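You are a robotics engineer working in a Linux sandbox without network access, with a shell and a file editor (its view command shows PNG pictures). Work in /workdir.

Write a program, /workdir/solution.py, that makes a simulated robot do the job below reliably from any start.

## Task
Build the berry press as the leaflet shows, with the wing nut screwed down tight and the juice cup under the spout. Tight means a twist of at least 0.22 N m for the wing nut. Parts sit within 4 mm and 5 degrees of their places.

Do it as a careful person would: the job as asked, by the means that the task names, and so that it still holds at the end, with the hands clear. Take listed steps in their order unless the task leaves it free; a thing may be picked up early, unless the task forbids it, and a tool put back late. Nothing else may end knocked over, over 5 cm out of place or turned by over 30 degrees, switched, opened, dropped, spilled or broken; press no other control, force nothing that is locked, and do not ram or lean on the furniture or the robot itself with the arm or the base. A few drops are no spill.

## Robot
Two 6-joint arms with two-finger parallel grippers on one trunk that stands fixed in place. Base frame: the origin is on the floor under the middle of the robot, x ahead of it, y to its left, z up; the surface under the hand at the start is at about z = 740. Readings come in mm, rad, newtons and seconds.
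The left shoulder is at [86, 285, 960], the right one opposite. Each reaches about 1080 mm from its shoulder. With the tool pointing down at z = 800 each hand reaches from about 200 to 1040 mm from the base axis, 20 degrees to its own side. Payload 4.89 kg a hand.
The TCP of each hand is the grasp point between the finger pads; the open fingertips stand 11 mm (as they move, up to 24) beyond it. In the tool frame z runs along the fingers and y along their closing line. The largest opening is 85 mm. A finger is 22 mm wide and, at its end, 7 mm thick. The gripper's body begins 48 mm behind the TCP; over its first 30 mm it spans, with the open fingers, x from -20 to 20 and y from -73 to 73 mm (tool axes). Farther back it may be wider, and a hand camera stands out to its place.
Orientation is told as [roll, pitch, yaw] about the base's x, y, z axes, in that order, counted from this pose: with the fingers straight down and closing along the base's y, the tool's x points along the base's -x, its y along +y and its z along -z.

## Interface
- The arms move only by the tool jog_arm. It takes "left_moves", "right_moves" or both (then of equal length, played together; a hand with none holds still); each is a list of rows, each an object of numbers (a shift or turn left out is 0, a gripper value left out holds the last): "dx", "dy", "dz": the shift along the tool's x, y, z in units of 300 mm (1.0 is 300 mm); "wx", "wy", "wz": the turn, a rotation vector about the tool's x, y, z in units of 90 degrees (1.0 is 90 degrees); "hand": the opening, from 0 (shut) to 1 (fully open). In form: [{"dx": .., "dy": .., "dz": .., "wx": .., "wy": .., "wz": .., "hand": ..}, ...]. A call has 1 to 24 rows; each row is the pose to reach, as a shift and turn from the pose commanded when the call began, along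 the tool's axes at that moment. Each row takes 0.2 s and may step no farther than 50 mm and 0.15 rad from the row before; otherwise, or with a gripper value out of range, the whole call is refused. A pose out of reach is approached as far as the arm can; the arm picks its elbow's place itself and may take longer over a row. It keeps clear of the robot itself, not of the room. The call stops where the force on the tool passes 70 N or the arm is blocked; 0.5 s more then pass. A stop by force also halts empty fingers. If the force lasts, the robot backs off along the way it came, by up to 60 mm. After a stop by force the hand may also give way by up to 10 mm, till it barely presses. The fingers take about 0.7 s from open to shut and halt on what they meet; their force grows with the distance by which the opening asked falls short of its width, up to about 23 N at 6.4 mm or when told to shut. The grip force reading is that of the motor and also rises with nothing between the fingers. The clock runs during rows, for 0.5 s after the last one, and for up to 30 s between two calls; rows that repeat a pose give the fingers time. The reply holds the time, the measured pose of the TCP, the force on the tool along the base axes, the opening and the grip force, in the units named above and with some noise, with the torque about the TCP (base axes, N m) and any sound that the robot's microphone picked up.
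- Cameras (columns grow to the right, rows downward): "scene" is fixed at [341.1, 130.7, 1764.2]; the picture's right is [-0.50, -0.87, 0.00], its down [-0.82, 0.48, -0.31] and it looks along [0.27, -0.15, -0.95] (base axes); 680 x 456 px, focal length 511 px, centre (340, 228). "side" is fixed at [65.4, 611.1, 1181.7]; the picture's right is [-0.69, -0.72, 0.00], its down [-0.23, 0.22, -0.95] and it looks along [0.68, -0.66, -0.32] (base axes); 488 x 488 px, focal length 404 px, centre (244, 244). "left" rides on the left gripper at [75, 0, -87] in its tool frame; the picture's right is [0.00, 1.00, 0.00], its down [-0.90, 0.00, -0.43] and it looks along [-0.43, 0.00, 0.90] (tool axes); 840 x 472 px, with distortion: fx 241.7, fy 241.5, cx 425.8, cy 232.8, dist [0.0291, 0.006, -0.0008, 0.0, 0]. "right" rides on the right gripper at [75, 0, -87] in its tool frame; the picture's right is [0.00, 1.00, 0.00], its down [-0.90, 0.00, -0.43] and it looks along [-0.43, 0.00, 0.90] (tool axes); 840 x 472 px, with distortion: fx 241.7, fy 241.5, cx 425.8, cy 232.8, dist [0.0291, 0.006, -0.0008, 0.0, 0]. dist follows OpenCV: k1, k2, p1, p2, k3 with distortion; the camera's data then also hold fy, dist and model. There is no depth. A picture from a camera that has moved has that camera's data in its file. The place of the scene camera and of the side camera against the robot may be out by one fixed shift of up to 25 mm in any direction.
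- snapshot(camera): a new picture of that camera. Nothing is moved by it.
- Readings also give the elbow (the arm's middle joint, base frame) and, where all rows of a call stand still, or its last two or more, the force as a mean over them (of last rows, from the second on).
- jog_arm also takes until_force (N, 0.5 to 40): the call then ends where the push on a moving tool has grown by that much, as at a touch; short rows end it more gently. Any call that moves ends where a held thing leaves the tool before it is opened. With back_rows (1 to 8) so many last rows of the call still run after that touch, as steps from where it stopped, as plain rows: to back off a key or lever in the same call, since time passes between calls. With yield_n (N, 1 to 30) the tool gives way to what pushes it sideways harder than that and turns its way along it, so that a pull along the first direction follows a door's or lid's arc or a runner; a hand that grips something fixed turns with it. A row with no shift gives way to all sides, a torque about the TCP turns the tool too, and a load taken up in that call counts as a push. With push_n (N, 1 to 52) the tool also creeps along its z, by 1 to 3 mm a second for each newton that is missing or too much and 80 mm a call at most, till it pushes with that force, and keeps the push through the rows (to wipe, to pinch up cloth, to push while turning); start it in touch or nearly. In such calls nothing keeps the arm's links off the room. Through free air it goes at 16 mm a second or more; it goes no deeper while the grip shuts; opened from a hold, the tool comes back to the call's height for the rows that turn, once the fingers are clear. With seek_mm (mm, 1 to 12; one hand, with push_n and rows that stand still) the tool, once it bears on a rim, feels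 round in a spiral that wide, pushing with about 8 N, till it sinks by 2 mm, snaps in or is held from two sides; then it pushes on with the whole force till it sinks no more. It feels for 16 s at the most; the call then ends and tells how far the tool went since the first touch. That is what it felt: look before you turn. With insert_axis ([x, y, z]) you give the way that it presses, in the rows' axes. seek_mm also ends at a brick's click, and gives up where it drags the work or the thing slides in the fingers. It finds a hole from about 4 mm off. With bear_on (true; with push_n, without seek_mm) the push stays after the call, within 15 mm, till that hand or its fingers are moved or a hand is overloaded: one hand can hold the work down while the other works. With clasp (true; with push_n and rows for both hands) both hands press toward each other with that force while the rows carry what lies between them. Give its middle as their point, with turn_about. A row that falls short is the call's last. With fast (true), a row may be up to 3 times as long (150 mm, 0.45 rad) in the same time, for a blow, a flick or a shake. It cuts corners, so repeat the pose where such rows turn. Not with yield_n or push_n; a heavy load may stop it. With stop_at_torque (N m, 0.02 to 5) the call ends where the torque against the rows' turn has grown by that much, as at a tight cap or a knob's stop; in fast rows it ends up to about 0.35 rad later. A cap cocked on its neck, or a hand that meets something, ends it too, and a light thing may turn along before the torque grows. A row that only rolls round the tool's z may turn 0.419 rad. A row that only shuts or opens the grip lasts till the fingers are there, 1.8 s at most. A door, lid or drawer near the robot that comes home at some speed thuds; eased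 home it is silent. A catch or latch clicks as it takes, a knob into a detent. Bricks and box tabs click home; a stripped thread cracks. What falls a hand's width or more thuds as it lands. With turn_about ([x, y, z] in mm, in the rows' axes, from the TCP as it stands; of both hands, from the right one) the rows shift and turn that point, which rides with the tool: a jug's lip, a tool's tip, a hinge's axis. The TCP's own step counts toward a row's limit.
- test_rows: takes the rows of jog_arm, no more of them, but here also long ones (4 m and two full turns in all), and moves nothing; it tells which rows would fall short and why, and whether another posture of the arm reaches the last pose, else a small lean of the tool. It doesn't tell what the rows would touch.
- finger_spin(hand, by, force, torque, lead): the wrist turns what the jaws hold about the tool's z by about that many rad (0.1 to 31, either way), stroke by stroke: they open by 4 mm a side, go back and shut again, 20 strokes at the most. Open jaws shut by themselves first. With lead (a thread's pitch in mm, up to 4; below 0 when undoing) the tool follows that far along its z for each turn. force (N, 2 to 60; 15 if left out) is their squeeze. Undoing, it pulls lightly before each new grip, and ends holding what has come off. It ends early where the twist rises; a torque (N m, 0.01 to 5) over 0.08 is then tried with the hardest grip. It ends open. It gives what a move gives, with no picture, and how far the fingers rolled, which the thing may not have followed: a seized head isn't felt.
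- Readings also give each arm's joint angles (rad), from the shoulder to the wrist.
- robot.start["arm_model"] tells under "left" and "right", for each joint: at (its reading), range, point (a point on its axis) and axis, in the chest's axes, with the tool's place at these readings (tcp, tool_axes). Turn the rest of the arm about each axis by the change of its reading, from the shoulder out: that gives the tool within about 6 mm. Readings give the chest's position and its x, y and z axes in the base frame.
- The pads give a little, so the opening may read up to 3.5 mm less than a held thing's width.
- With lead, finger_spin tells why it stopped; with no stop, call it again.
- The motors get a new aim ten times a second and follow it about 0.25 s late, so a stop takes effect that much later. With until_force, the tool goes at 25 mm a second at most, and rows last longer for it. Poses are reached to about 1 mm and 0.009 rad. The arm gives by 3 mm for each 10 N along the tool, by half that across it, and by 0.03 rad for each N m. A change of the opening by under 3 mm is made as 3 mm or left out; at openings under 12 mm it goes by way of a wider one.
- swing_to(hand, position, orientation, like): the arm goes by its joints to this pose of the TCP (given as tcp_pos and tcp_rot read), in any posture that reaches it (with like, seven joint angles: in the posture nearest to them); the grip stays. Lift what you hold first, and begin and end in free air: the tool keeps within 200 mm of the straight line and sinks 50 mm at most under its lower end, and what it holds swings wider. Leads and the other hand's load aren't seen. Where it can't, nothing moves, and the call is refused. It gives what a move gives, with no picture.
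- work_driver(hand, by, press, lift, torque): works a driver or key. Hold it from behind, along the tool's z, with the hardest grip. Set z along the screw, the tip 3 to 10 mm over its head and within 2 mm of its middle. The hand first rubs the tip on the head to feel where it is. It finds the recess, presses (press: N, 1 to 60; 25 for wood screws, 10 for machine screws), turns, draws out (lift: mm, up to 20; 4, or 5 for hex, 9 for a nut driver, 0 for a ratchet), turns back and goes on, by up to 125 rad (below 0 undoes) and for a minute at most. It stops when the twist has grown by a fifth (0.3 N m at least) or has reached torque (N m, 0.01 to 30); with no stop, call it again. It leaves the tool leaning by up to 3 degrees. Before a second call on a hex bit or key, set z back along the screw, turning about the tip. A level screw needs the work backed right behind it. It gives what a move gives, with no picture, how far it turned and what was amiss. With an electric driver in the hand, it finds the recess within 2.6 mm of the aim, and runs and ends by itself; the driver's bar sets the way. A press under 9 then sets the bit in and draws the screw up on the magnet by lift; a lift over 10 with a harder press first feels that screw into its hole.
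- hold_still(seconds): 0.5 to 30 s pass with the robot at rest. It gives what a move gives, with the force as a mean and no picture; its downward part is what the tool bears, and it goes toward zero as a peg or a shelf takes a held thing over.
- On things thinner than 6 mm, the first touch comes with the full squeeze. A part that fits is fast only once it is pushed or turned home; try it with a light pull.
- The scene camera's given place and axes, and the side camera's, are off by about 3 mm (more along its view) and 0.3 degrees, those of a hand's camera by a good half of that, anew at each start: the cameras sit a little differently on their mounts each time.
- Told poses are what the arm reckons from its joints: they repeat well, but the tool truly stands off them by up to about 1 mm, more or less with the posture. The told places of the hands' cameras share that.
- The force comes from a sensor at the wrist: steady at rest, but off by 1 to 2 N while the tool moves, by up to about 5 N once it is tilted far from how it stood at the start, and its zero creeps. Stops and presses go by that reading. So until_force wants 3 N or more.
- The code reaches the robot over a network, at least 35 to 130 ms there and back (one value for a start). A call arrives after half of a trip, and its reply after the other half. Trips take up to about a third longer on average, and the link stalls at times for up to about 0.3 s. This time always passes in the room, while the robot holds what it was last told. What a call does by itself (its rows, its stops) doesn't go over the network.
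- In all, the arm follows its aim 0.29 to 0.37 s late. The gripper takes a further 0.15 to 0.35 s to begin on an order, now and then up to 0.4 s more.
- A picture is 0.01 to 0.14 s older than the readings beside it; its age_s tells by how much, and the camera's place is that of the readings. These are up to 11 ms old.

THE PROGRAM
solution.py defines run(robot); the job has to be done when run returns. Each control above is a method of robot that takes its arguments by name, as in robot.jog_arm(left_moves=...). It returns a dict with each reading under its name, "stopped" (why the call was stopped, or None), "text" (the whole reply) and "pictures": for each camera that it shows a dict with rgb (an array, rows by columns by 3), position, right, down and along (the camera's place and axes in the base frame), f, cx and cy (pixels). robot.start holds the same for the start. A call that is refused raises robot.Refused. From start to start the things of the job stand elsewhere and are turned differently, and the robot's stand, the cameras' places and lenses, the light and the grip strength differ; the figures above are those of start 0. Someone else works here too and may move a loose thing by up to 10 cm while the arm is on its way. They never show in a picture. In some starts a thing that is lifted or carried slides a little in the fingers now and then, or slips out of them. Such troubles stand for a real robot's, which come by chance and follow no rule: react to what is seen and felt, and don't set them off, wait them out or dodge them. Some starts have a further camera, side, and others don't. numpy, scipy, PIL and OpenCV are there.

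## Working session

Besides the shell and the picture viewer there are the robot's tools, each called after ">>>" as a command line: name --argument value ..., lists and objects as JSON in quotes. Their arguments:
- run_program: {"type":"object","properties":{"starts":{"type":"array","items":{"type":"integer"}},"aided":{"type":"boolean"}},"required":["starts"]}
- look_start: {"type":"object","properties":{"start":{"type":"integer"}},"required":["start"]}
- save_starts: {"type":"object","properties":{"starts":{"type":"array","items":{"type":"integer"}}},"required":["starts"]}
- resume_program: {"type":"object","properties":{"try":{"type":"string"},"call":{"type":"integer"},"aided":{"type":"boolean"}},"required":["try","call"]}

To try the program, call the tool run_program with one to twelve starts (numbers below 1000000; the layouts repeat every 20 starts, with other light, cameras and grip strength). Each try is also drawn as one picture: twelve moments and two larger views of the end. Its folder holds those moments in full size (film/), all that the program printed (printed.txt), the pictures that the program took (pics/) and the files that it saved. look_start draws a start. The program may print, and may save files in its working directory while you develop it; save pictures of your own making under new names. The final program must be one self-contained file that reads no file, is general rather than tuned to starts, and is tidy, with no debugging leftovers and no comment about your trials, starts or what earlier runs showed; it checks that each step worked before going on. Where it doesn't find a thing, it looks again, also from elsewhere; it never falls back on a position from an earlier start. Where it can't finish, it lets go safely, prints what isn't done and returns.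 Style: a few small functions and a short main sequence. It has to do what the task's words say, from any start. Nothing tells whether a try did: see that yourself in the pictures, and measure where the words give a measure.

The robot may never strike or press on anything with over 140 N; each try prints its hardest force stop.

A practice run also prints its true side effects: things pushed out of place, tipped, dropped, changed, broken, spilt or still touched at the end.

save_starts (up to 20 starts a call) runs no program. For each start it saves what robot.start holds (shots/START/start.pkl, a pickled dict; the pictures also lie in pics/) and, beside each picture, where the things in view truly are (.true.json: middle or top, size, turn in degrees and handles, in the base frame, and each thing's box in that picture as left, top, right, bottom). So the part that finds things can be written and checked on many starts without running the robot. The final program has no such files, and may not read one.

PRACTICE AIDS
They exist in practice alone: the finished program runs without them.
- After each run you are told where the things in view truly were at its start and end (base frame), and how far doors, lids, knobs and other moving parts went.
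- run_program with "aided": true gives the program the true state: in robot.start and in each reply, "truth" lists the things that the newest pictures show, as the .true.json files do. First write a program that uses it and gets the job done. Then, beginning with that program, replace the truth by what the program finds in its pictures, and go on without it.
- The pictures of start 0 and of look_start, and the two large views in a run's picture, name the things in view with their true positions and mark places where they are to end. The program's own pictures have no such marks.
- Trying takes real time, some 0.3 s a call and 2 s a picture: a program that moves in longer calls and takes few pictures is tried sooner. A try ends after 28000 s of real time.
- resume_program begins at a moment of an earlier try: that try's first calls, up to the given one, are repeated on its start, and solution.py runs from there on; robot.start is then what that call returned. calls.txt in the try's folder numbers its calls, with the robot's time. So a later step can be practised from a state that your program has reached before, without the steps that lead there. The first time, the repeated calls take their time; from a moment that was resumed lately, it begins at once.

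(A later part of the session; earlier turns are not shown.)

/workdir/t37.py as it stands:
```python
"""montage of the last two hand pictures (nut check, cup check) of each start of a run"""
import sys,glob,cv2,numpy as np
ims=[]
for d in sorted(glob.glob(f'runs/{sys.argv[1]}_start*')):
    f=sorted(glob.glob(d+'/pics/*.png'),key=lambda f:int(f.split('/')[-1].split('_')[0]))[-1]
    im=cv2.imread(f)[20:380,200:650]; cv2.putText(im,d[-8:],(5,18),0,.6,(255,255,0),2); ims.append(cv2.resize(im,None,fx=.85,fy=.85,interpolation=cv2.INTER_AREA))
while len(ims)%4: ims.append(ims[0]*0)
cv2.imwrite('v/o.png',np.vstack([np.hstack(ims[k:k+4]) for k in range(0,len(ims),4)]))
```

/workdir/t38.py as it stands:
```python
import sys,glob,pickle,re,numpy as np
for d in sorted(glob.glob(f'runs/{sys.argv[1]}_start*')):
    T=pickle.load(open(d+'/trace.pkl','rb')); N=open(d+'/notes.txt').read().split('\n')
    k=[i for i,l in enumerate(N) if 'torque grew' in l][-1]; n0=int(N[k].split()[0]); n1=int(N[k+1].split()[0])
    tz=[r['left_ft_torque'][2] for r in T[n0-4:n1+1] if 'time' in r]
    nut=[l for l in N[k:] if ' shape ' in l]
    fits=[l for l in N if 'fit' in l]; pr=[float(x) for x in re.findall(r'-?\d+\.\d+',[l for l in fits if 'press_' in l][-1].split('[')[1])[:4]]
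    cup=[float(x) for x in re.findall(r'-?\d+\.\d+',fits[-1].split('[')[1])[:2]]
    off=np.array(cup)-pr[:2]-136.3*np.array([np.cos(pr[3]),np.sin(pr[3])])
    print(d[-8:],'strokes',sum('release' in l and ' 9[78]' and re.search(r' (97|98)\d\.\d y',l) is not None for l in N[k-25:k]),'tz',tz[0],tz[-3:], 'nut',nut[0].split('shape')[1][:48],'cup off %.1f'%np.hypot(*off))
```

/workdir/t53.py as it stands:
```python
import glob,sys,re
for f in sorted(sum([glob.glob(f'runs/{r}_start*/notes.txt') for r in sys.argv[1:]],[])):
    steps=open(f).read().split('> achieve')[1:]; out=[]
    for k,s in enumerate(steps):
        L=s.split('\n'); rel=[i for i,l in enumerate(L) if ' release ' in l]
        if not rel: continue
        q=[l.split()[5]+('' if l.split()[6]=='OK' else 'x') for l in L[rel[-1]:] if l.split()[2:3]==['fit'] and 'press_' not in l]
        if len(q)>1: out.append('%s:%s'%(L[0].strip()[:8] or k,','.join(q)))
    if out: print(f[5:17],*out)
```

>>> run_program --starts '[158,159,160,161,162,163,164,165,166,167,168,169]'

```text
start 158: the program ran to its end; ended at 986 s after 528 calls; force stops 0; side effects: none; picture: runs/034_start158/film.png
truly, at the start (base frame, mm): press base middle [671.0, 194.0, 858.0], turned -87.0 degrees; stave middle [587.0, 508.0, 807.0], turned -90.0 degrees; stave middle [587.0, 463.0, 807.0], turned -90.0 degrees; stave middle [587.0, 418.0, 807.0], turned -90.0 degrees; stave middle [587.0, 373.0, 807.0], turned -90.0 degrees; stave middle [662.0, 508.0, 807.0], turned -90.0 degrees; stave middle [662.0, 463.0, 807.0], turned -90.0 degrees; stave middle [662.0, 418.0, 807.0], turned -90.0 degrees; stave middle [662.0, 373.0, 807.0], turned -90.0 degrees; stave middle [737.0, 508.0, 807.0], turned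 -90.0 degrees; stave middle [737.0, 463.0, 807.0], turned -90.0 degrees; stave middle [737.0, 418.0, 807.0], turned -90.0 degrees; stave middle [737.0, 373.0, 807.0], turned -90.0 degrees; hoop middle [734.0, -80.0, 761.0], turned -90.0 degrees; pressing board middle [597.0, -62.0, 769.0], turned -90.0 degrees; spacer block middle [800.0, -191.0, 766.0], turned -156.0 degrees
truly, at the end (base frame, mm): press base middle [671.0, 194.0, 858.0], turned -87.0 degrees; stave middle [699.0, 186.0, 857.0], turned -57.0 degrees; stave middle [613.0, 229.0, 857.0], turned -177.0 degrees; stave middle [716.0, 262.0, 857.0], turned -147.0 degrees; stave middle [666.0, 287.0, 857.0], turned -88.0 degrees; stave middle [643.0, 181.0, 857.0], turned -117.0 degrees; stave middle [719.0, 206.0, 857.0], turned -27.0 degrees; stave middle [619.0, 256.0, 857.0], turned -27.0 degrees; stave middle [694.0, 282.0, 857.0], turned -117.0 degrees; stave middle [672.0, 176.0, 857.0], turned -87.0 degrees; stave middle [622.0, 201.0, 857.0], turned -147.0 degrees; stave middle [725.0, 235.0, 857.0], turned -177.0 degrees; stave middle [639.0, 278.0, 857.0], turned -57.0 degrees; hoop middle [669.0, 232.0, 906.0], turned -73.0 degrees; pressing board middle [668.0, 231.0, 841.0], turned -74.0 degrees; spacer block middle [669.0, 231.0, 872.0], turned -128.0 degrees
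459 Trouble: the part slipped out of the fingers
573 Trouble: the spacer is no longer where it was seen
986 The press is built.
sim 985.5 real 2608

start 159: the program ran to its end; ended at 1363 s after 686 calls; force stops 0; side effects: none; picture: runs/034_start159/film.png
truly, at the start (base frame, mm): press base middle [812.0, 158.0, 858.0], turned -92.0 degrees; stave middle [766.0, 508.0, 807.0], turned -90.0 degrees; stave middle [766.0, 463.0, 807.0], turned -90.0 degrees; stave middle [766.0, 418.0, 807.0], turned -90.0 degrees; stave middle [766.0, 373.0, 807.0], turned -90.0 degrees; stave middle [841.0, 509.0, 807.0], turned -90.0 degrees; stave middle [841.0, 464.0, 807.0], turned -90.0 degrees; stave middle [841.0, 419.0, 807.0], turned -90.0 degrees; stave middle [841.0, 374.0, 807.0], turned -90.0 degrees; stave middle [916.0, 509.0, 807.0], turned -90.0 degrees; stave middle [916.0, 464.0, 807.0], turned -90.0 degrees; stave middle [916.0, 419.0, 807.0], turned -90.0 degrees; stave middle [916.0, 374.0, 807.0], turned -90.0 degrees; hoop middle [884.0, -80.0, 761.0], turned -90.0 degrees; pressing board middle [747.0, -62.0, 769.0], turned -90.0 degrees; spacer block middle [761.0, -283.0, 754.0], turned -96.0 degrees
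truly, at the end (base frame, mm): press base middle [812.0, 158.0, 858.0], turned -92.0 degrees; stave middle [839.0, 146.0, 857.0], turned -62.0 degrees; stave middle [757.0, 198.0, 857.0], turned -3.0 degrees; stave middle [863.0, 222.0, 857.0], turned -153.0 degrees; stave middle [816.0, 252.0, 857.0], turned -92.0 degrees; stave middle [783.0, 148.0, 857.0], turned -122.0 degrees; stave middle [861.0, 166.0, 857.0], turned -32.0 degrees; stave middle [766.0, 225.0, 857.0], turned -32.0 degrees; stave middle [843.0, 243.0, 857.0], turned -122.0 degrees; stave middle [811.0, 140.0, 857.0], turned -92.0 degrees; stave middle [764.0, 170.0, 857.0], turned -152.0 degrees; stave middle [870.0, 193.0, 857.0], turned -2.0 degrees; stave middle [788.0, 245.0, 857.0], turned -62.0 degrees; hoop middle [814.0, 196.0, 905.0], turned -81.0 degrees; pressing board middle [814.0, 195.0, 841.0], turned -82.0 degrees; spacer block middle [814.0, 195.0, 872.0], turned -63.0 degrees
148 Trouble: the part slipped out of the fingers
708 Trouble: the spacer is no longer where it was seen
736 Trouble: the part slipped out of the fingers
946 Trouble: the spacer had fallen over
1297 Trouble: the part slipped out of the fingers
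1363 The press is built.
sim 1363.4 real 3496

start 160: the program ran to its end; ended at 926 s after 521 calls; force stops 0; side effects: none; picture: runs/034_start160/film.png
truly, at the start (base frame, mm): press base middle [729.0, 88.0, 858.0], turned -89.0 degrees; stave middle [637.0, 408.0, 807.0], turned -90.0 degrees; stave middle [637.0, 362.0, 807.0], turned -90.0 degrees; stave middle [637.0, 317.0, 807.0], turned -90.0 degrees; stave middle [637.0, 272.0, 807.0], turned -90.0 degrees; stave middle [712.0, 408.0, 807.0], turned -90.0 degrees; stave middle [712.0, 362.0, 807.0], turned -90.0 degrees; stave middle [712.0, 317.0, 807.0], turned -90.0 degrees; stave middle [712.0, 272.0, 807.0], turned -90.0 degrees; stave middle [787.0, 408.0, 807.0], turned -90.0 degrees; stave middle [787.0, 362.0, 807.0], turned -90.0 degrees; stave middle [787.0, 317.0, 807.0], turned -90.0 degrees; stave middle [787.0, 272.0, 807.0], turned -90.0 degrees; hoop middle [784.0, -180.0, 761.0], turned -90.0 degrees; pressing board middle [647.0, -162.0, 769.0], turned -90.0 degrees; spacer block middle [599.0, -284.0, 766.0], turned -165.0 degrees
truly, at the end (base frame, mm): press base middle [729.0, 88.0, 858.0], turned -89.0 degrees; stave middle [757.0, 78.0, 857.0], turned -59.0 degrees; stave middle [673.0, 125.0, 857.0], turned -179.0 degrees; stave middle [777.0, 154.0, 857.0], turned -149.0 degrees; stave middle [728.0, 181.0, 857.0], turned -90.0 degrees; stave middle [701.0, 77.0, 857.0], turned -120.0 degrees; stave middle [778.0, 98.0, 857.0], turned -30.0 degrees; stave middle [680.0, 153.0, 857.0], turned -30.0 degrees; stave middle [756.0, 174.0, 857.0], turned -119.0 degrees; stave middle [729.0, 70.0, 857.0], turned -89.0 degrees; stave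 middle [680.0, 97.0, 857.0], turned -149.0 degrees; stave middle [785.0, 126.0, 857.0], turned -179.0 degrees; stave middle [701.0, 174.0, 857.0], turned -59.0 degrees; hoop middle [729.0, 126.0, 906.0], turned -66.0 degrees; pressing board middle [728.0, 126.0, 841.0], turned -81.0 degrees; spacer block middle [729.0, 127.0, 900.0], turned -141.0 degrees
926 The press is built.
sim 925.9 real 2527

start 161: the program ran to its end; ended at 1149 s after 604 calls; force stops 0; side effects: none; picture: runs/034_start161/film.png
truly, at the start (base frame, mm): press base middle [845.0, 226.0, 858.0], turned -100.0 degrees; stave middle [737.0, 558.0, 807.0], turned -90.0 degrees; stave middle [737.0, 513.0, 807.0], turned -90.0 degrees; stave middle [737.0, 468.0, 807.0], turned -90.0 degrees; stave middle [737.0, 423.0, 807.0], turned -90.0 degrees; stave middle [812.0, 558.0, 807.0], turned -90.0 degrees; stave middle [812.0, 513.0, 807.0], turned -90.0 degrees; stave middle [812.0, 468.0, 807.0], turned -90.0 degrees; stave middle [812.0, 423.0, 807.0], turned -90.0 degrees; stave middle [887.0, 558.0, 807.0], turned -90.0 degrees; stave middle [887.0, 513.0, 807.0], turned -90.0 degrees; stave middle [887.0, 468.0, 807.0], turned -90.0 degrees; stave middle [887.0, 423.0, 807.0], turned -90.0 degrees; hoop middle [884.0, -30.0, 761.0], turned -90.0 degrees; pressing board middle [747.0, -12.0, 769.0], turned -90.0 degrees; spacer block middle [920.0, -242.0, 754.0], turned 144.0 degrees
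truly, at the end (base frame, mm): press base middle [845.0, 226.0, 858.0], turned -100.0 degrees; stave middle [871.0, 210.0, 857.0], turned -70.0 degrees; stave middle [797.0, 272.0, 857.0], turned -11.0 degrees; stave middle [905.0, 282.0, 857.0], turned -160.0 degrees; stave middle [861.0, 318.0, 857.0], turned -100.0 degrees; stave middle [816.0, 220.0, 857.0], turned -131.0 degrees; stave middle [895.0, 226.0, 857.0], turned -40.0 degrees; stave middle [809.0, 299.0, 857.0], turned -40.0 degrees; stave middle [888.0, 306.0, 857.0], turned -130.0 degrees; stave middle [842.0, 207.0, 857.0], turned -100.0 degrees; stave middle [799.0, 244.0, 857.0], turned -161.0 degrees; stave middle [907.0, 253.0, 857.0], turned -10.0 degrees; stave middle [833.0, 315.0, 857.0], turned -70.0 degrees; hoop middle [852.0, 263.0, 905.0], turned -27.0 degrees; pressing board middle [852.0, 263.0, 841.0], turned -72.0 degrees; spacer block middle [853.0, 263.0, 900.0], turned 171.0 degrees
563 Trouble: the spacer is no longer where it was seen
1149 The press is built.
sim 1148.8 real 3057

start 162: the program ran to its end; ended at 1098 s after 582 calls; force stops 0; side effects: none; picture: runs/034_start162/film.png
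truly, at the start (base frame, mm): press base middle [775.0, 77.0, 858.0], turned -80.0 degrees; stave middle [701.0, 408.0, 807.0], turned -90.0 degrees; stave middle [701.0, 363.0, 807.0], turned -90.0 degrees; stave middle [701.0, 318.0, 807.0], turned -90.0 degrees; stave middle [702.0, 273.0, 807.0], turned -90.0 degrees; stave middle [776.0, 408.0, 807.0], turned -90.0 degrees; stave middle [776.0, 363.0, 807.0], turned -90.0 degrees; stave middle [776.0, 318.0, 807.0], turned -90.0 degrees; stave middle [777.0, 273.0, 807.0], turned -90.0 degrees; stave middle [851.0, 408.0, 807.0], turned -90.0 degrees; stave middle [851.0, 363.0, 807.0], turned -90.0 degrees; stave middle [851.0, 318.0, 807.0], turned -90.0 degrees; stave middle [852.0, 273.0, 807.0], turned -90.0 degrees; hoop middle [834.0, -180.0, 761.0], turned -90.0 degrees; pressing board middle [697.0, -162.0, 769.0], turned -90.0 degrees; spacer block middle [810.0, -369.0, 754.0], turned 110.0 degrees
truly, at the end (base frame, mm): press base middle [775.0, 77.0, 858.0], turned -80.0 degrees; stave middle [804.0, 71.0, 857.0], turned -51.0 degrees; stave middle [713.0, 104.0, 857.0], turned -171.0 degrees; stave middle [811.0, 149.0, 857.0], turned -141.0 degrees; stave middle [758.0, 168.0, 857.0], turned -80.0 degrees; stave middle [749.0, 61.0, 857.0], turned -110.0 degrees; stave middle [821.0, 94.0, 857.0], turned -20.0 degrees; stave middle [716.0, 133.0, 857.0], turned -20.0 degrees; stave middle [787.0, 166.0, 857.0], turned -110.0 degrees; stave middle [778.0, 59.0, 857.0], turned -80.0 degrees; stave middle [725.0, 78.0, 857.0], turned -140.0 degrees; stave middle [824.0, 123.0, 857.0], turned -171.0 degrees; stave middle [732.0, 156.0, 857.0], turned -50.0 degrees; hoop middle [768.0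, 115.0, 905.0], turned -99.0 degrees; pressing board middle [768.0, 114.0, 841.0], turned -68.0 degrees; spacer block middle [769.0, 114.0, 900.0], turned -149.0 degrees
774 Trouble: the part slipped out of the fingers
1098 The press is built.
sim 1098.2 real 2929

start 163: the program ran to its end; ended at 970 s after 525 calls; force stops 0; side effects: none; picture: runs/034_start163/film.png
truly, at the start (base frame, mm): press base middle [620.0, 89.0, 858.0], turned -90.0 degrees; stave middle [537.0, 408.0, 807.0], turned -90.0 degrees; stave middle [537.0, 362.0, 807.0], turned -90.0 degrees; stave middle [537.0, 317.0, 807.0], turned -90.0 degrees; stave middle [537.0, 272.0, 807.0], turned -90.0 degrees; stave middle [612.0, 408.0, 807.0], turned -90.0 degrees; stave middle [612.0, 362.0, 807.0], turned -90.0 degrees; stave middle [612.0, 317.0, 807.0], turned -90.0 degrees; stave middle [612.0, 272.0, 807.0], turned -90.0 degrees; stave middle [687.0, 408.0, 807.0], turned -90.0 degrees; stave middle [687.0, 362.0, 807.0], turned -90.0 degrees; stave middle [687.0, 317.0, 807.0], turned -90.0 degrees; stave middle [687.0, 272.0, 807.0], turned -90.0 degrees; hoop middle [697.0, -180.0, 761.0], turned -74.0 degrees; pressing board middle [547.0, -162.0, 769.0], turned -90.0 degrees; spacer block middle [742.0, -326.0, 766.0], turned -70.0 degrees
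truly, at the end (base frame, mm): press base middle [619.0, 89.0, 858.0], turned -90.0 degrees; stave middle [647.0, 79.0, 857.0], turned -60.0 degrees; stave middle [563.0, 127.0, 857.0], turned 0.0 degrees; stave middle [668.0, 155.0, 857.0], turned -150.0 degrees; stave middle [619.0, 183.0, 857.0], turned -91.0 degrees; stave middle [591.0, 78.0, 857.0], turned -120.0 degrees; stave middle [668.0, 99.0, 857.0], turned -30.0 degrees; stave middle [571.0, 155.0, 857.0], turned -31.0 degrees; stave middle [647.0, 175.0, 857.0], turned -120.0 degrees; stave middle [619.0, 71.0, 857.0], turned -90.0 degrees; stave middle [571.0, 99.0, 857.0], turned -150.0 degrees; stave middle [676.0, 127.0, 857.0], turned 0.0 degrees; stave middle [591.0, 175.0, 857.0], turned -59.0 degrees; hoop middle [620.0, 127.0, 906.0], turned -45.0 degrees; pressing board middle [618.0, 127.0, 841.0], turned -76.0 degrees; spacer block middle [619.0, 127.0, 928.0], turned -27.0 degrees
555 Trouble: the part slipped out of the fingers
970 The press is built.
sim 970.4 real 2631

start 164: the program ran to its end; ended at 953 s after 521 calls; force stops 0; side effects: none; picture: runs/034_start164/film.png
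truly, at the start (base frame, mm): press base middle [766.0, 57.0, 858.0], turned -89.0 degrees; stave middle [687.0, 408.0, 807.0], turned -90.0 degrees; stave middle [687.0, 362.0, 807.0], turned -90.0 degrees; stave middle [687.0, 317.0, 807.0], turned -90.0 degrees; stave middle [687.0, 272.0, 807.0], turned -90.0 degrees; stave middle [762.0, 408.0, 807.0], turned -90.0 degrees; stave middle [762.0, 362.0, 807.0], turned -90.0 degrees; stave middle [762.0, 317.0, 807.0], turned -90.0 degrees; stave middle [762.0, 272.0, 807.0], turned -90.0 degrees; stave middle [837.0, 408.0, 807.0], turned -90.0 degrees; stave middle [837.0, 362.0, 807.0], turned -90.0 degrees; stave middle [837.0, 317.0, 807.0], turned -90.0 degrees; stave middle [837.0, 272.0, 807.0], turned -90.0 degrees; hoop middle [834.0, -180.0, 761.0], turned -90.0 degrees; pressing board middle [639.0, -171.0, 769.0], turned 21.0 degrees; spacer block middle [877.0, -302.0, 766.0], turned -90.0 degrees
truly, at the end (base frame, mm): press base middle [766.0, 57.0, 858.0], turned -89.0 degrees; stave middle [794.0, 46.0, 857.0], turned -59.0 degrees; stave middle [709.0, 93.0, 857.0], turned -179.0 degrees; stave middle [813.0, 123.0, 857.0], turned -148.0 degrees; stave middle [764.0, 150.0, 857.0], turned -90.0 degrees; stave middle [739.0, 46.0, 857.0], turned -119.0 degrees; stave middle [814.0, 67.0, 857.0], turned -29.0 degrees; stave middle [716.0, 121.0, 857.0], turned -27.0 degrees; stave middle [792.0, 143.0, 857.0], turned -119.0 degrees; stave middle [766.0, 38.0, 857.0], turned -89.0 degrees; stave middle [717.0, 65.0, 857.0], turned -149.0 degrees; stave middle [821.0, 95.0, 857.0], turned -179.0 degrees; stave middle [737.0, 142.0, 857.0], turned -59.0 degrees; hoop middle [766.0, 94.0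, 905.0], turned -69.0 degrees; pressing board middle [765.0, 93.0, 841.0], turned 23.0 degrees; spacer block middle [766.0, 94.0, 900.0], turned -76.0 degrees
638 Trouble: the washer is no longer where it was seen
953 The press is built.
sim 953.1 real 2567

start 165: the program ran to its end; ended at 976 s after 538 calls; force stops 0; side effects: none; picture: runs/034_start165/film.png
truly, at the start (base frame, mm): press base middle [597.0, 54.0, 858.0], turned -89.0 degrees; stave middle [549.0, 407.0, 807.0], turned -88.0 degrees; stave middle [551.0, 362.0, 807.0], turned -88.0 degrees; stave middle [552.0, 317.0, 807.0], turned -88.0 degrees; stave middle [554.0, 273.0, 807.0], turned -88.0 degrees; stave middle [624.0, 410.0, 807.0], turned -88.0 degrees; stave middle [625.0, 365.0, 807.0], turned -88.0 degrees; stave middle [627.0, 320.0, 807.0], turned -88.0 degrees; stave middle [629.0, 275.0, 807.0], turned -88.0 degrees; stave middle [699.0, 413.0, 807.0], turned -88.0 degrees; stave middle [700.0, 368.0, 807.0], turned -88.0 degrees; stave middle [702.0, 323.0, 807.0], turned -88.0 degrees; stave middle [703.0, 278.0, 807.0], turned -88.0 degrees; hoop middle [684.0, -180.0, 761.0], turned -90.0 degrees; pressing board middle [547.0, -162.0, 769.0], turned -90.0 degrees; spacer block middle [597.0, -375.0, 754.0], turned -109.0 degrees
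truly, at the end (base frame, mm): press base middle [597.0, 53.0, 858.0], turned -89.0 degrees; stave middle [625.0, 43.0, 857.0], turned -59.0 degrees; stave middle [541.0, 90.0, 857.0], turned -179.0 degrees; stave middle [644.0, 120.0, 857.0], turned -149.0 degrees; stave middle [595.0, 147.0, 857.0], turned -89.0 degrees; stave middle [569.0, 42.0, 857.0], turned -119.0 degrees; stave middle [645.0, 64.0, 857.0], turned -29.0 degrees; stave middle [548.0, 118.0, 857.0], turned -29.0 degrees; stave middle [623.0, 140.0, 857.0], turned -119.0 degrees; stave middle [597.0, 35.0, 857.0], turned -89.0 degrees; stave middle [548.0, 62.0, 857.0], turned -149.0 degrees; stave middle [652.0, 92.0, 857.0], turned -180.0 degrees; stave middle [568.0, 139.0, 857.0], turned -59.0 degrees; hoop middle [596.0, 90.0, 905.0], turned -62.0 degrees; pressing board middle [597.0, 90.0, 841.0], turned -76.0 degrees; spacer block middle [596.0, 92.0, 900.0], turned -136.0 degrees
976 The press is built.
sim 975.8 real 2885

start 166: the program ran to its end; ended at 966 s after 510 calls; force stops 0; side effects: none; picture: runs/034_start166/film.png
truly, at the start (base frame, mm): press base middle [649.0, 111.0, 858.0], turned -94.0 degrees; stave middle [537.0, 458.0, 807.0], turned -90.0 degrees; stave middle [537.0, 413.0, 807.0], turned -90.0 degrees; stave middle [537.0, 368.0, 807.0], turned -90.0 degrees; stave middle [537.0, 323.0, 807.0], turned -90.0 degrees; stave middle [612.0, 458.0, 807.0], turned -90.0 degrees; stave middle [612.0, 413.0, 807.0], turned -90.0 degrees; stave middle [612.0, 368.0, 807.0], turned -90.0 degrees; stave middle [612.0, 323.0, 807.0], turned -90.0 degrees; stave middle [687.0, 458.0, 807.0], turned -90.0 degrees; stave middle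 [687.0, 413.0, 807.0], turned -90.0 degrees; stave middle [687.0, 368.0, 807.0], turned -90.0 degrees; stave middle [687.0, 323.0, 807.0], turned -90.0 degrees; hoop middle [685.0, -138.0, 761.0], turned -90.0 degrees; pressing board middle [548.0, -120.0, 769.0], turned -90.0 degrees; spacer block middle [756.0, -247.0, 766.0], turned -100.0 degrees
truly, at the end (base frame, mm): press base middle [649.0, 111.0, 858.0], turned -94.0 degrees; stave middle [676.0, 99.0, 857.0], turned -64.0 degrees; stave middle [595.0, 152.0, 857.0], turned -4.0 degrees; stave middle [701.0, 173.0, 857.0], turned -154.0 degrees; stave middle [655.0, 204.0, 857.0], turned -94.0 degrees; stave middle [620.0, 102.0, 857.0], turned -124.0 degrees; stave middle [697.0, 118.0, 857.0], turned -34.0 degrees; stave middle [605.0, 180.0, 857.0], turned -33.0 degrees; stave middle [682.0, 195.0, 857.0], turned -124.0 degrees; stave middle [648.0, 93.0, 857.0], turned -94.0 degrees; stave middle [601.0, 124.0, 857.0], turned -154.0 degrees; stave middle [707.0, 145.0, 857.0], turned -4.0 degrees; stave middle [626.0, 198.0, 857.0], turned -64.0 degrees; hoop middle [652.0, 149.0, 906.0], turned -79.0 degrees; pressing board middle [652.0, 149.0, 841.0], turned -76.0 degrees; spacer block middle [652.0, 150.0, 900.0], turned -65.0 degrees
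966 The press is built.
sim 966.2 real 2595

start 167: the program ran to its end; ended at 954 s after 514 calls; force stops 0; side effects: none; picture: runs/034_start167/film.png
truly, at the start (base frame, mm): press base middle [771.0, 73.0, 858.0], turned -94.0 degrees; stave middle [698.0, 406.0, 807.0], turned -90.0 degrees; stave middle [698.0, 361.0, 807.0], turned -90.0 degrees; stave middle [698.0, 316.0, 807.0], turned -90.0 degrees; stave middle [697.0, 271.0, 807.0], turned -90.0 degrees; stave middle [773.0, 406.0, 807.0], turned -90.0 degrees; stave middle [773.0, 361.0, 807.0], turned -90.0 degrees; stave middle [773.0, 316.0, 807.0], turned -90.0 degrees; stave middle [772.0, 271.0, 807.0], turned -90.0 degrees; stave middle [848.0, 406.0, 807.0], turned -90.0 degrees; stave middle [848.0, 361.0, 807.0], turned -90.0 degrees; stave middle [848.0, 316.0, 807.0], turned -90.0 degrees; stave middle [847.0, 271.0, 807.0], turned -90.0 degrees; hoop middle [963.0, -234.0, 757.0], turned -177.0 degrees; pressing board middle [697.0, -162.0, 769.0], turned -90.0 degrees; spacer block middle [715.0, -285.0, 766.0], turned 37.0 degrees
truly, at the end (base frame, mm): press base middle [771.0, 73.0, 858.0], turned -94.0 degrees; stave middle [798.0, 61.0, 857.0], turned -64.0 degrees; stave middle [718.0, 114.0, 857.0], turned -4.0 degrees; stave middle [824.0, 135.0, 857.0], turned -154.0 degrees; stave middle [777.0, 166.0, 857.0], turned -92.0 degrees; stave middle [742.0, 64.0, 857.0], turned -124.0 degrees; stave middle [820.0, 79.0, 857.0], turned -34.0 degrees; stave middle [727.0, 141.0, 857.0], turned -34.0 degrees; stave middle [804.0, 157.0, 857.0], turned -124.0 degrees; stave middle [770.0, 54.0, 857.0], turned -94.0 degrees; stave middle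 [723.0, 85.0, 857.0], turned -154.0 degrees; stave middle [830.0, 106.0, 857.0], turned -4.0 degrees; stave middle [749.0, 160.0, 857.0], turned -64.0 degrees; hoop middle [774.0, 110.0, 906.0], turned -140.0 degrees; pressing board middle [774.0, 110.0, 841.0], turned -69.0 degrees; spacer block middle [774.0, 110.0, 900.0], turned 60.0 degrees
954 The press is built.
sim 953.6 real 2513

start 168: the program ran to its end; ended at 957 s after 508 calls; force stops 0; side effects: none; picture: runs/034_start168/film.png
truly, at the start (base frame, mm): press base middle [717.0, 79.0, 858.0], turned -77.0 degrees; stave middle [639.0, 409.0, 807.0], turned -88.0 degrees; stave middle [641.0, 364.0, 807.0], turned -88.0 degrees; stave middle [642.0, 319.0, 807.0], turned -88.0 degrees; stave middle [643.0, 274.0, 807.0], turned -88.0 degrees; stave middle [714.0, 411.0, 807.0], turned -88.0 degrees; stave middle [716.0, 366.0, 807.0], turned -88.0 degrees; stave middle [717.0, 321.0, 807.0], turned -88.0 degrees; stave middle [718.0, 276.0, 807.0], turned -88.0 degrees; stave middle [789.0, 413.0, 807.0], turned -88.0 degrees; stave middle [791.0, 368.0, 807.0], turned -88.0 degrees; stave middle [792.0, 324.0, 807.0], turned -88.0 degrees; stave middle [793.0, 279.0, 807.0], turned -88.0 degrees; hoop middle [784.0, -180.0, 761.0], turned -90.0 degrees; pressing board middle [647.0, -162.0, 769.0], turned -90.0 degrees; spacer block middle [764.0, -390.0, 754.0], turned -17.0 degrees
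truly, at the end (base frame, mm): press base middle [717.0, 79.0, 858.0], turned -77.0 degrees; stave middle [746.0, 75.0, 857.0], turned -47.0 degrees; stave middle [654.0, 103.0, 857.0], turned -167.0 degrees; stave middle [750.0, 153.0, 857.0], turned -137.0 degrees; stave middle [696.0, 170.0, 857.0], turned -77.0 degrees; stave middle [692.0, 62.0, 857.0], turned -107.0 degrees; stave middle [762.0, 99.0, 857.0], turned -17.0 degrees; stave middle [655.0, 132.0, 857.0], turned -18.0 degrees; stave middle [725.0, 169.0, 857.0], turned -107.0 degrees; stave middle [721.0, 61.0, 857.0], turned -77.0 degrees; stave middle [668.0, 77.0, 857.0], turned -138.0 degrees; stave middle [763.0, 128.0, 857.0], turned -167.0 degrees; stave middle [671.0, 156.0, 857.0], turned -48.0 degrees; hoop middle [709.0, 115.0, 905.0], turned -67.0 degrees; pressing board middle [708.0, 115.0, 841.0], turned -81.0 degrees; spacer block middle [709.0, 115.0, 900.0], turned -3.0 degrees
957 The press is built.
sim 956.9 real 2520

start 169: the program ran to its end; ended at 945 s after 529 calls; force stops 0; side effects: none; picture: runs/034_start169/film.png
truly, at the start (base frame, mm): press base middle [784.0, 122.0, 858.0], turned -97.0 degrees; stave middle [737.0, 458.0, 807.0], turned -90.0 degrees; stave middle [737.0, 413.0, 807.0], turned -90.0 degrees; stave middle [737.0, 368.0, 807.0], turned -90.0 degrees; stave middle [737.0, 323.0, 807.0], turned -90.0 degrees; stave middle [812.0, 458.0, 807.0], turned -90.0 degrees; stave middle [812.0, 413.0, 807.0], turned -90.0 degrees; stave middle [812.0, 368.0, 807.0], turned -90.0 degrees; stave middle [812.0, 323.0, 807.0], turned -90.0 degrees; stave middle [887.0, 458.0, 807.0], turned -90.0 degrees; stave middle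 [887.0, 413.0, 807.0], turned -90.0 degrees; stave middle [887.0, 368.0, 807.0], turned -90.0 degrees; stave middle [887.0, 323.0, 807.0], turned -90.0 degrees; hoop middle [884.0, -130.0, 761.0], turned -90.0 degrees; pressing board middle [747.0, -112.0, 769.0], turned -90.0 degrees; spacer block middle [907.0, -324.0, 754.0], turned 152.0 degrees
truly, at the end (base frame, mm): press base middle [784.0, 122.0, 858.0], turned -97.0 degrees; stave middle [810.0, 108.0, 857.0], turned -67.0 degrees; stave middle [732.0, 166.0, 857.0], turned -7.0 degrees; stave middle [839.0, 181.0, 857.0], turned -157.0 degrees; stave middle [795.0, 215.0, 857.0], turned -97.0 degrees; stave middle [755.0, 114.0, 857.0], turned -127.0 degrees; stave middle [833.0, 126.0, 857.0], turned -37.0 degrees; stave middle [743.0, 193.0, 857.0], turned -37.0 degrees; stave middle [822.0, 204.0, 857.0], turned -127.0 degrees; stave middle [782.0, 104.0, 857.0], turned -97.0 degrees; stave middle [737.0, 137.0, 857.0], turned -157.0 degrees; stave middle [843.0, 152.0, 857.0], turned -6.0 degrees; stave middle [766.0, 210.0, 857.0], turned -67.0 degrees; hoop middle [788.0, 160.0, 905.0], turned -67.0 degrees; pressing board middle [788.0, 160.0, 841.0], turned -67.0 degrees; spacer block middle [788.0, 159.0, 872.0], turned -124.0 degrees
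73 Trouble: the pressing board is no longer where it was seen
945 The press is built.
sim 945.0 real 2724
```

```bash
cd /workdir; cp -r src src_034; python3 t38.py 034; python3 t53.py 034; python3 t37.py 034
```

```text
start158 strokes 12 tz -0.01 [0.33, -0.01, -0.02] nut  0.59 OK [667.8 231.2 954.2 y0.400 t0.020,-0.033 cup off 0.4
start159 strokes 12 tz 0.02 [0.36, 0.02, 0.01] nut  0.60 OK [813.1 196.4 951.8 y0.268 t0.010,-0.038 cup off 1.8
start160 strokes 12 tz -0.01 [0.31, -0.01, -0.01] nut  0.69 OK [729.8 125.6 954.1 y0.272 t0.007,-0.028 cup off 0.1
start161 strokes 13 tz 0.0 [0.32, -0.03, -0.02] nut  0.69 OK [851.8 261.8 954.0 y2.504 t-0.003,-0.02 cup off 1.6
start162 strokes 12 tz 0.0 [0.41, -0.01, -0.02] nut  0.68 OK [769.2 113.4 953.9 y2.720 t-0.003,-0.01 cup off 0.6
start163 strokes 13 tz 0.01 [0.37, 0.02, 0.0] nut  0.59 OK [619.5 126.7 953.0 y0.352 t0.006,-0.007 cup off 0.5
start164 strokes 12 tz 0.01 [0.32, 0.0, 0.0] nut  0.67 OK [765.5 93.3 953.8 y0.224 t0.003,-0.028] cup off 2.5
start165 strokes 13 tz -0.01 [0.32, -0.03, -0.02] nut  0.72 OK [595.2 88.6 952.8 y0.303 t-0.004,-0.018 cup off 2.8
start166 strokes 13 tz -0.03 [0.3, -0.03, -0.04] nut  0.64 OK [653.2 148.8 954.6 y0.371 t0.024,-0.026 cup off 0.7
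start167 strokes 12 tz 0.0 [0.34, 0.01, -0.01] nut  0.67 OK [772.5 111.0 954.4 y0.204 t0.010,-0.032 cup off 2.5
start168 strokes 13 tz 0.01 [0.32, 0.0, 0.01] nut  0.59 OK [708.3 114.9 952.0 y0.268 t0.020,-0.022 cup off 1.6
start169 strokes 12 tz -0.01 [0.31, 0.0, -0.02] nut  0.62 OK [786.9 159.5 955.1 y0.231 t0.010,-0.027 cup off 1.2
```

View /workdir/v/o.png

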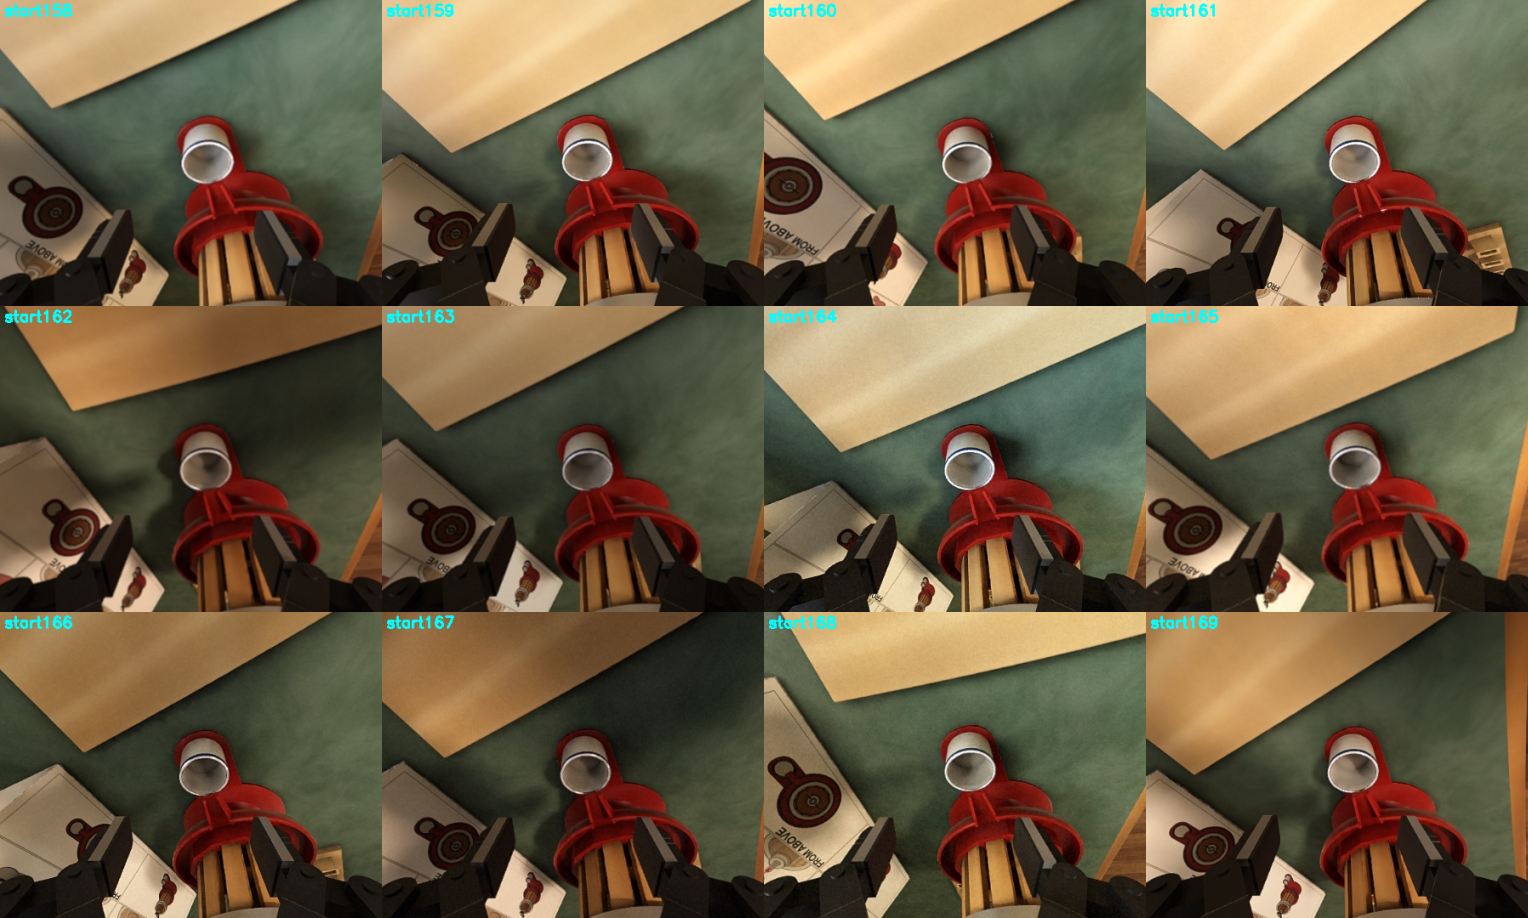

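```bash
cd /workdir; cat t38.py; for s in 164 165 167 160; do echo == $s; tail -16 runs/034_start$s/notes.txt; done
```

```text
import sys,glob,pickle,re,numpy as np
for d in sorted(glob.glob(f'runs/{sys.argv[1]}_start*')):
    T=pickle.load(open(d+'/trace.pkl','rb')); N=open(d+'/notes.txt').read().split('\n')
    k=[i for i,l in enumerate(N) if 'torque grew' in l][-1]; n0=int(N[k].split()[0]); n1=int(N[k+1].split()[0])
    tz=[r['left_ft_torque'][2] for r in T[n0-4:n1+1] if 'time' in r]
    nut=[l for l in N[k:] if ' shape ' in l]
    fits=[l for l in N if 'fit' in l]; pr=[float(x) for x in re.findall(r'-?\d+\.\d+',[l for l in fits if 'press_' in l][-1].split('[')[1])[:4]]
    cup=[float(x) for x in re.findall(r'-?\d+\.\d+',fits[-1].split('[')[1])[:2]]
    off=np.array(cup)-pr[:2]-136.3*np.array([np.cos(pr[3]),np.sin(pr[3])])
    print(d[-8:],'strokes',sum('release' in l and ' 9[78]' and re.search(r' (97|98)\d\.\d y',l) is not None for l in N[k-25:k]),'tz',tz[0],tz[-3:], 'nut',nut[0].split('shape')[1][:48],'cup off %.1f'%np.hypot(*off))
== 164
 488  894.2 ======== True
 488  894.2 > achieve   
 491  901.2   parts v491 cup[624.1 -334.5 740.0 y-0.031 t0.000,0.000] 0.83
 495  908.5   parts v495 cup[626.9 -334.3 752.0 y0.029 t0.000,0.000] 0.88
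 497  913.3   again (v495 v497) [627.2 -334.5 752.0 y0.029 t0.000,0.000] 0.76 
 500  918.0   again (v500) [628.2 -334.5 752.0 y0.029 t0.000,0.000] 0.77 
 501  920.2   take [624.5 -334.3 788.5 y0.025 t0.009,-0.281] w 53.2 load [-7.5 -0.3 -35.8 y0.003 t-0.002,0.281]
 505  927.9   fit v505 shape 0.93 OK [766.6 -83.7 872.2 y1.188 t0.010,0.013]
 505  927.9   fit v505 press_ 0.79 OK [766.8 92.0 740.0 y-1.561 t0.000,0.000]
 505  927.9   load [-7.4 0.0 -34.5 y0.003 t0.015,0.275] [766.1 -83.5 872.2 y1.188 t0.010,0.013] 
 515  942.3   ! right [767.3, -46.6, 781.3] F [-0.6, 0.3, -0.5] w 53.2 stopped in row 4 (right hand): the force on the tool changed by as muc
 516  943.6   release [767.3 -46.6 781.3 y1.181 t0.249,-0.121]
 519  947.1   fit v519 press_ 0.73 OK [767.0 93.1 740.0 y-1.564 t0.000,0.000]
 519  947.1   fit v519 shape 0.93 OK [769.1 -45.4 745.0 y-1.566 t0.000,0.000]
 519  947.1 ======== True
 521  953.1 PRINT The press is built.
== 165
 509  923.1 ======== True
 509  923.1 > achieve   
 512  929.3   parts v512 cup[486.0 -307.3 752.0 y-0.002 t0.000,0.000] 0.90
 516  936.6   parts v516 cup[485.9 -306.9 752.0 y-0.059 t0.000,0.000] 0.97
 518  941.7   again (v516 v518) [486.5 -307.0 752.0 y-0.059 t0.000,0.000] 0.88 
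 521  946.3   again (v521) [487.7 -306.4 752.0 y-0.059 t0.000,0.000] 0.88 
 522  948.5   take [483.3 -307.2 787.9 y0.201 t0.057,-0.270] w 52.0 load [-6.8 -0.5 -35.4 y-0.270 t-0.002,0.276]
 526  955.6   fit v526 shape 0.96 OK [596.5 -88.1 870.9 y0.914 t-0.003,0.009]
 526  955.6   fit v526 press_ 0.83 OK [597.3 88.3 740.0 y-1.561 t0.000,0.000]
 526  955.6   load [-6.6 0.0 -34.5 y-0.270 t0.005,0.278] [595.6 -87.7 870.9 y0.914 t-0.003,0.009] 
 532  965.5   ! right [597.3, -50.5, 780.6] F [-0.4, 0.7, 1.0] w 52.0 stopped in row 3 (right hand): the force on the tool changed by as muc
 533  966.8   release [597.3 -50.5 780.6 y1.177 t0.257,-0.107]
 536  970.2   fit v536 press_ 0.79 OK [597.3 90.4 740.0 y-1.553 t0.000,0.000]
 536  970.2   fit v536 shape 0.91 OK [599.1 -48.6 745.0 y-1.530 t0.000,0.000]
 536  970.2 ======== True
 538  975.8 PRINT The press is built.
== 167
 482  893.2 ======== True
 482  893.2 > achieve   
 485  900.3   parts v485 cup[616.1 -353.2 744.8 y-0.000 t0.326,0.010] 0.90
 489  907.6   parts v489 cup[617.0 -353.0 746.8 y-0.000 t0.333,0.007] 0.92
 491  913.2   again (v489 v491) [617.4 -353.1 748.0 y-0.000 t0.335,-0.002] 0.95 
 494  918.1   again (v494) [617.8 -354.2 747.3 y-0.000 t0.318,-0.004] 0.91 
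 495  920.4   take [614.1 -363.3 783.1 y-0.578 t0.188,-0.246] w 53.1 load [-6.5 -0.1 -36.1 y0.539 t0.001,0.281]
 499  928.7   fit v499 shape 0.89 OK [761.7 -65.2 869.8 y1.627 t0.002,-0.010]
 499  928.7   fit v499 press_ 0.79 OK [773.7 108.2 740.0 y-1.640 t0.000,0.000]
 499  928.7   load [-6.5 0.0 -36.3 y0.538 t-0.010,0.268] [760.6 -64.7 869.8 y1.627 t0.002,-0.010] 
 508  942.5   ! right [763.2, -30.9, 782.4] F [0.9, 0.2, -0.5] w 53.1 stopped in row 4 (right hand): the force on the tool changed by as muc
 509  943.9   release [763.2 -30.9 782.4 y1.103 t0.246,-0.110]
 512  947.4   fit v512 press_ 0.75 OK [773.8 110.0 740.0 y-1.639 t0.000,0.000]
 512  947.4   fit v512 shape 0.93 OK [764.8 -28.5 745.0 y-1.658 t0.000,0.000]
 512  947.4 ======== True
 514  953.6 PRINT The press is built.
== 160
 488  867.3 ======== True
 488  867.3 > achieve   
 491  874.0   parts v491 cup[810.1 -392.3 740.0 y0.000 t0.000,0.000] 0.90
 495  881.6   parts v495 cup[808.8 -390.5 740.0 y0.001 t0.000,0.000] 0.97
 497  886.7   again (v495 v497) [809.1 -390.6 740.0 y0.001 t0.000,0.000] 0.90 
 500  891.3   again (v500) [810.8 -391.2 740.0 y-0.000 t0.000,0.000] 0.96 
 501  893.5   take [806.4 -390.3 776.6 y0.000 t0.004,-0.275] w 52.6 load [-7.3 -0.4 -36.0 y-0.001 t-0.004,0.275]
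 505  901.3   fit v505 shape 0.95 OK [730.8 -49.3 870.7 y1.175 t0.001,0.001]
 505  901.3   fit v505 press_ 0.86 OK [729.0 124.1 740.0 y-1.570 t0.000,0.000]
 505  901.3   load [-6.1 0.0 -35.2 y-0.001 t-0.001,0.274] [730.5 -49.2 870.7 y1.175 t0.001,0.001] 
 514  914.4   ! right [728.0, -14.8, 781.5] F [-0.3, 0.2, 0.9] w 52.6 stopped in row 4 (right hand): the force on the tool changed by as muc
 515  915.6   release [728.0 -14.7 781.5 y1.175 t0.252,-0.103]
 518  919.0   fit v518 press_ 0.82 OK [729.0 124.6 740.0 y-1.572 t0.000,0.000]
 518  919.0   fit v518 shape 0.91 OK [728.9 -11.6 745.0 y-1.552 t0.000,0.000]
 518  919.0 ======== True
 521  925.9 PRINT The press is built.
```

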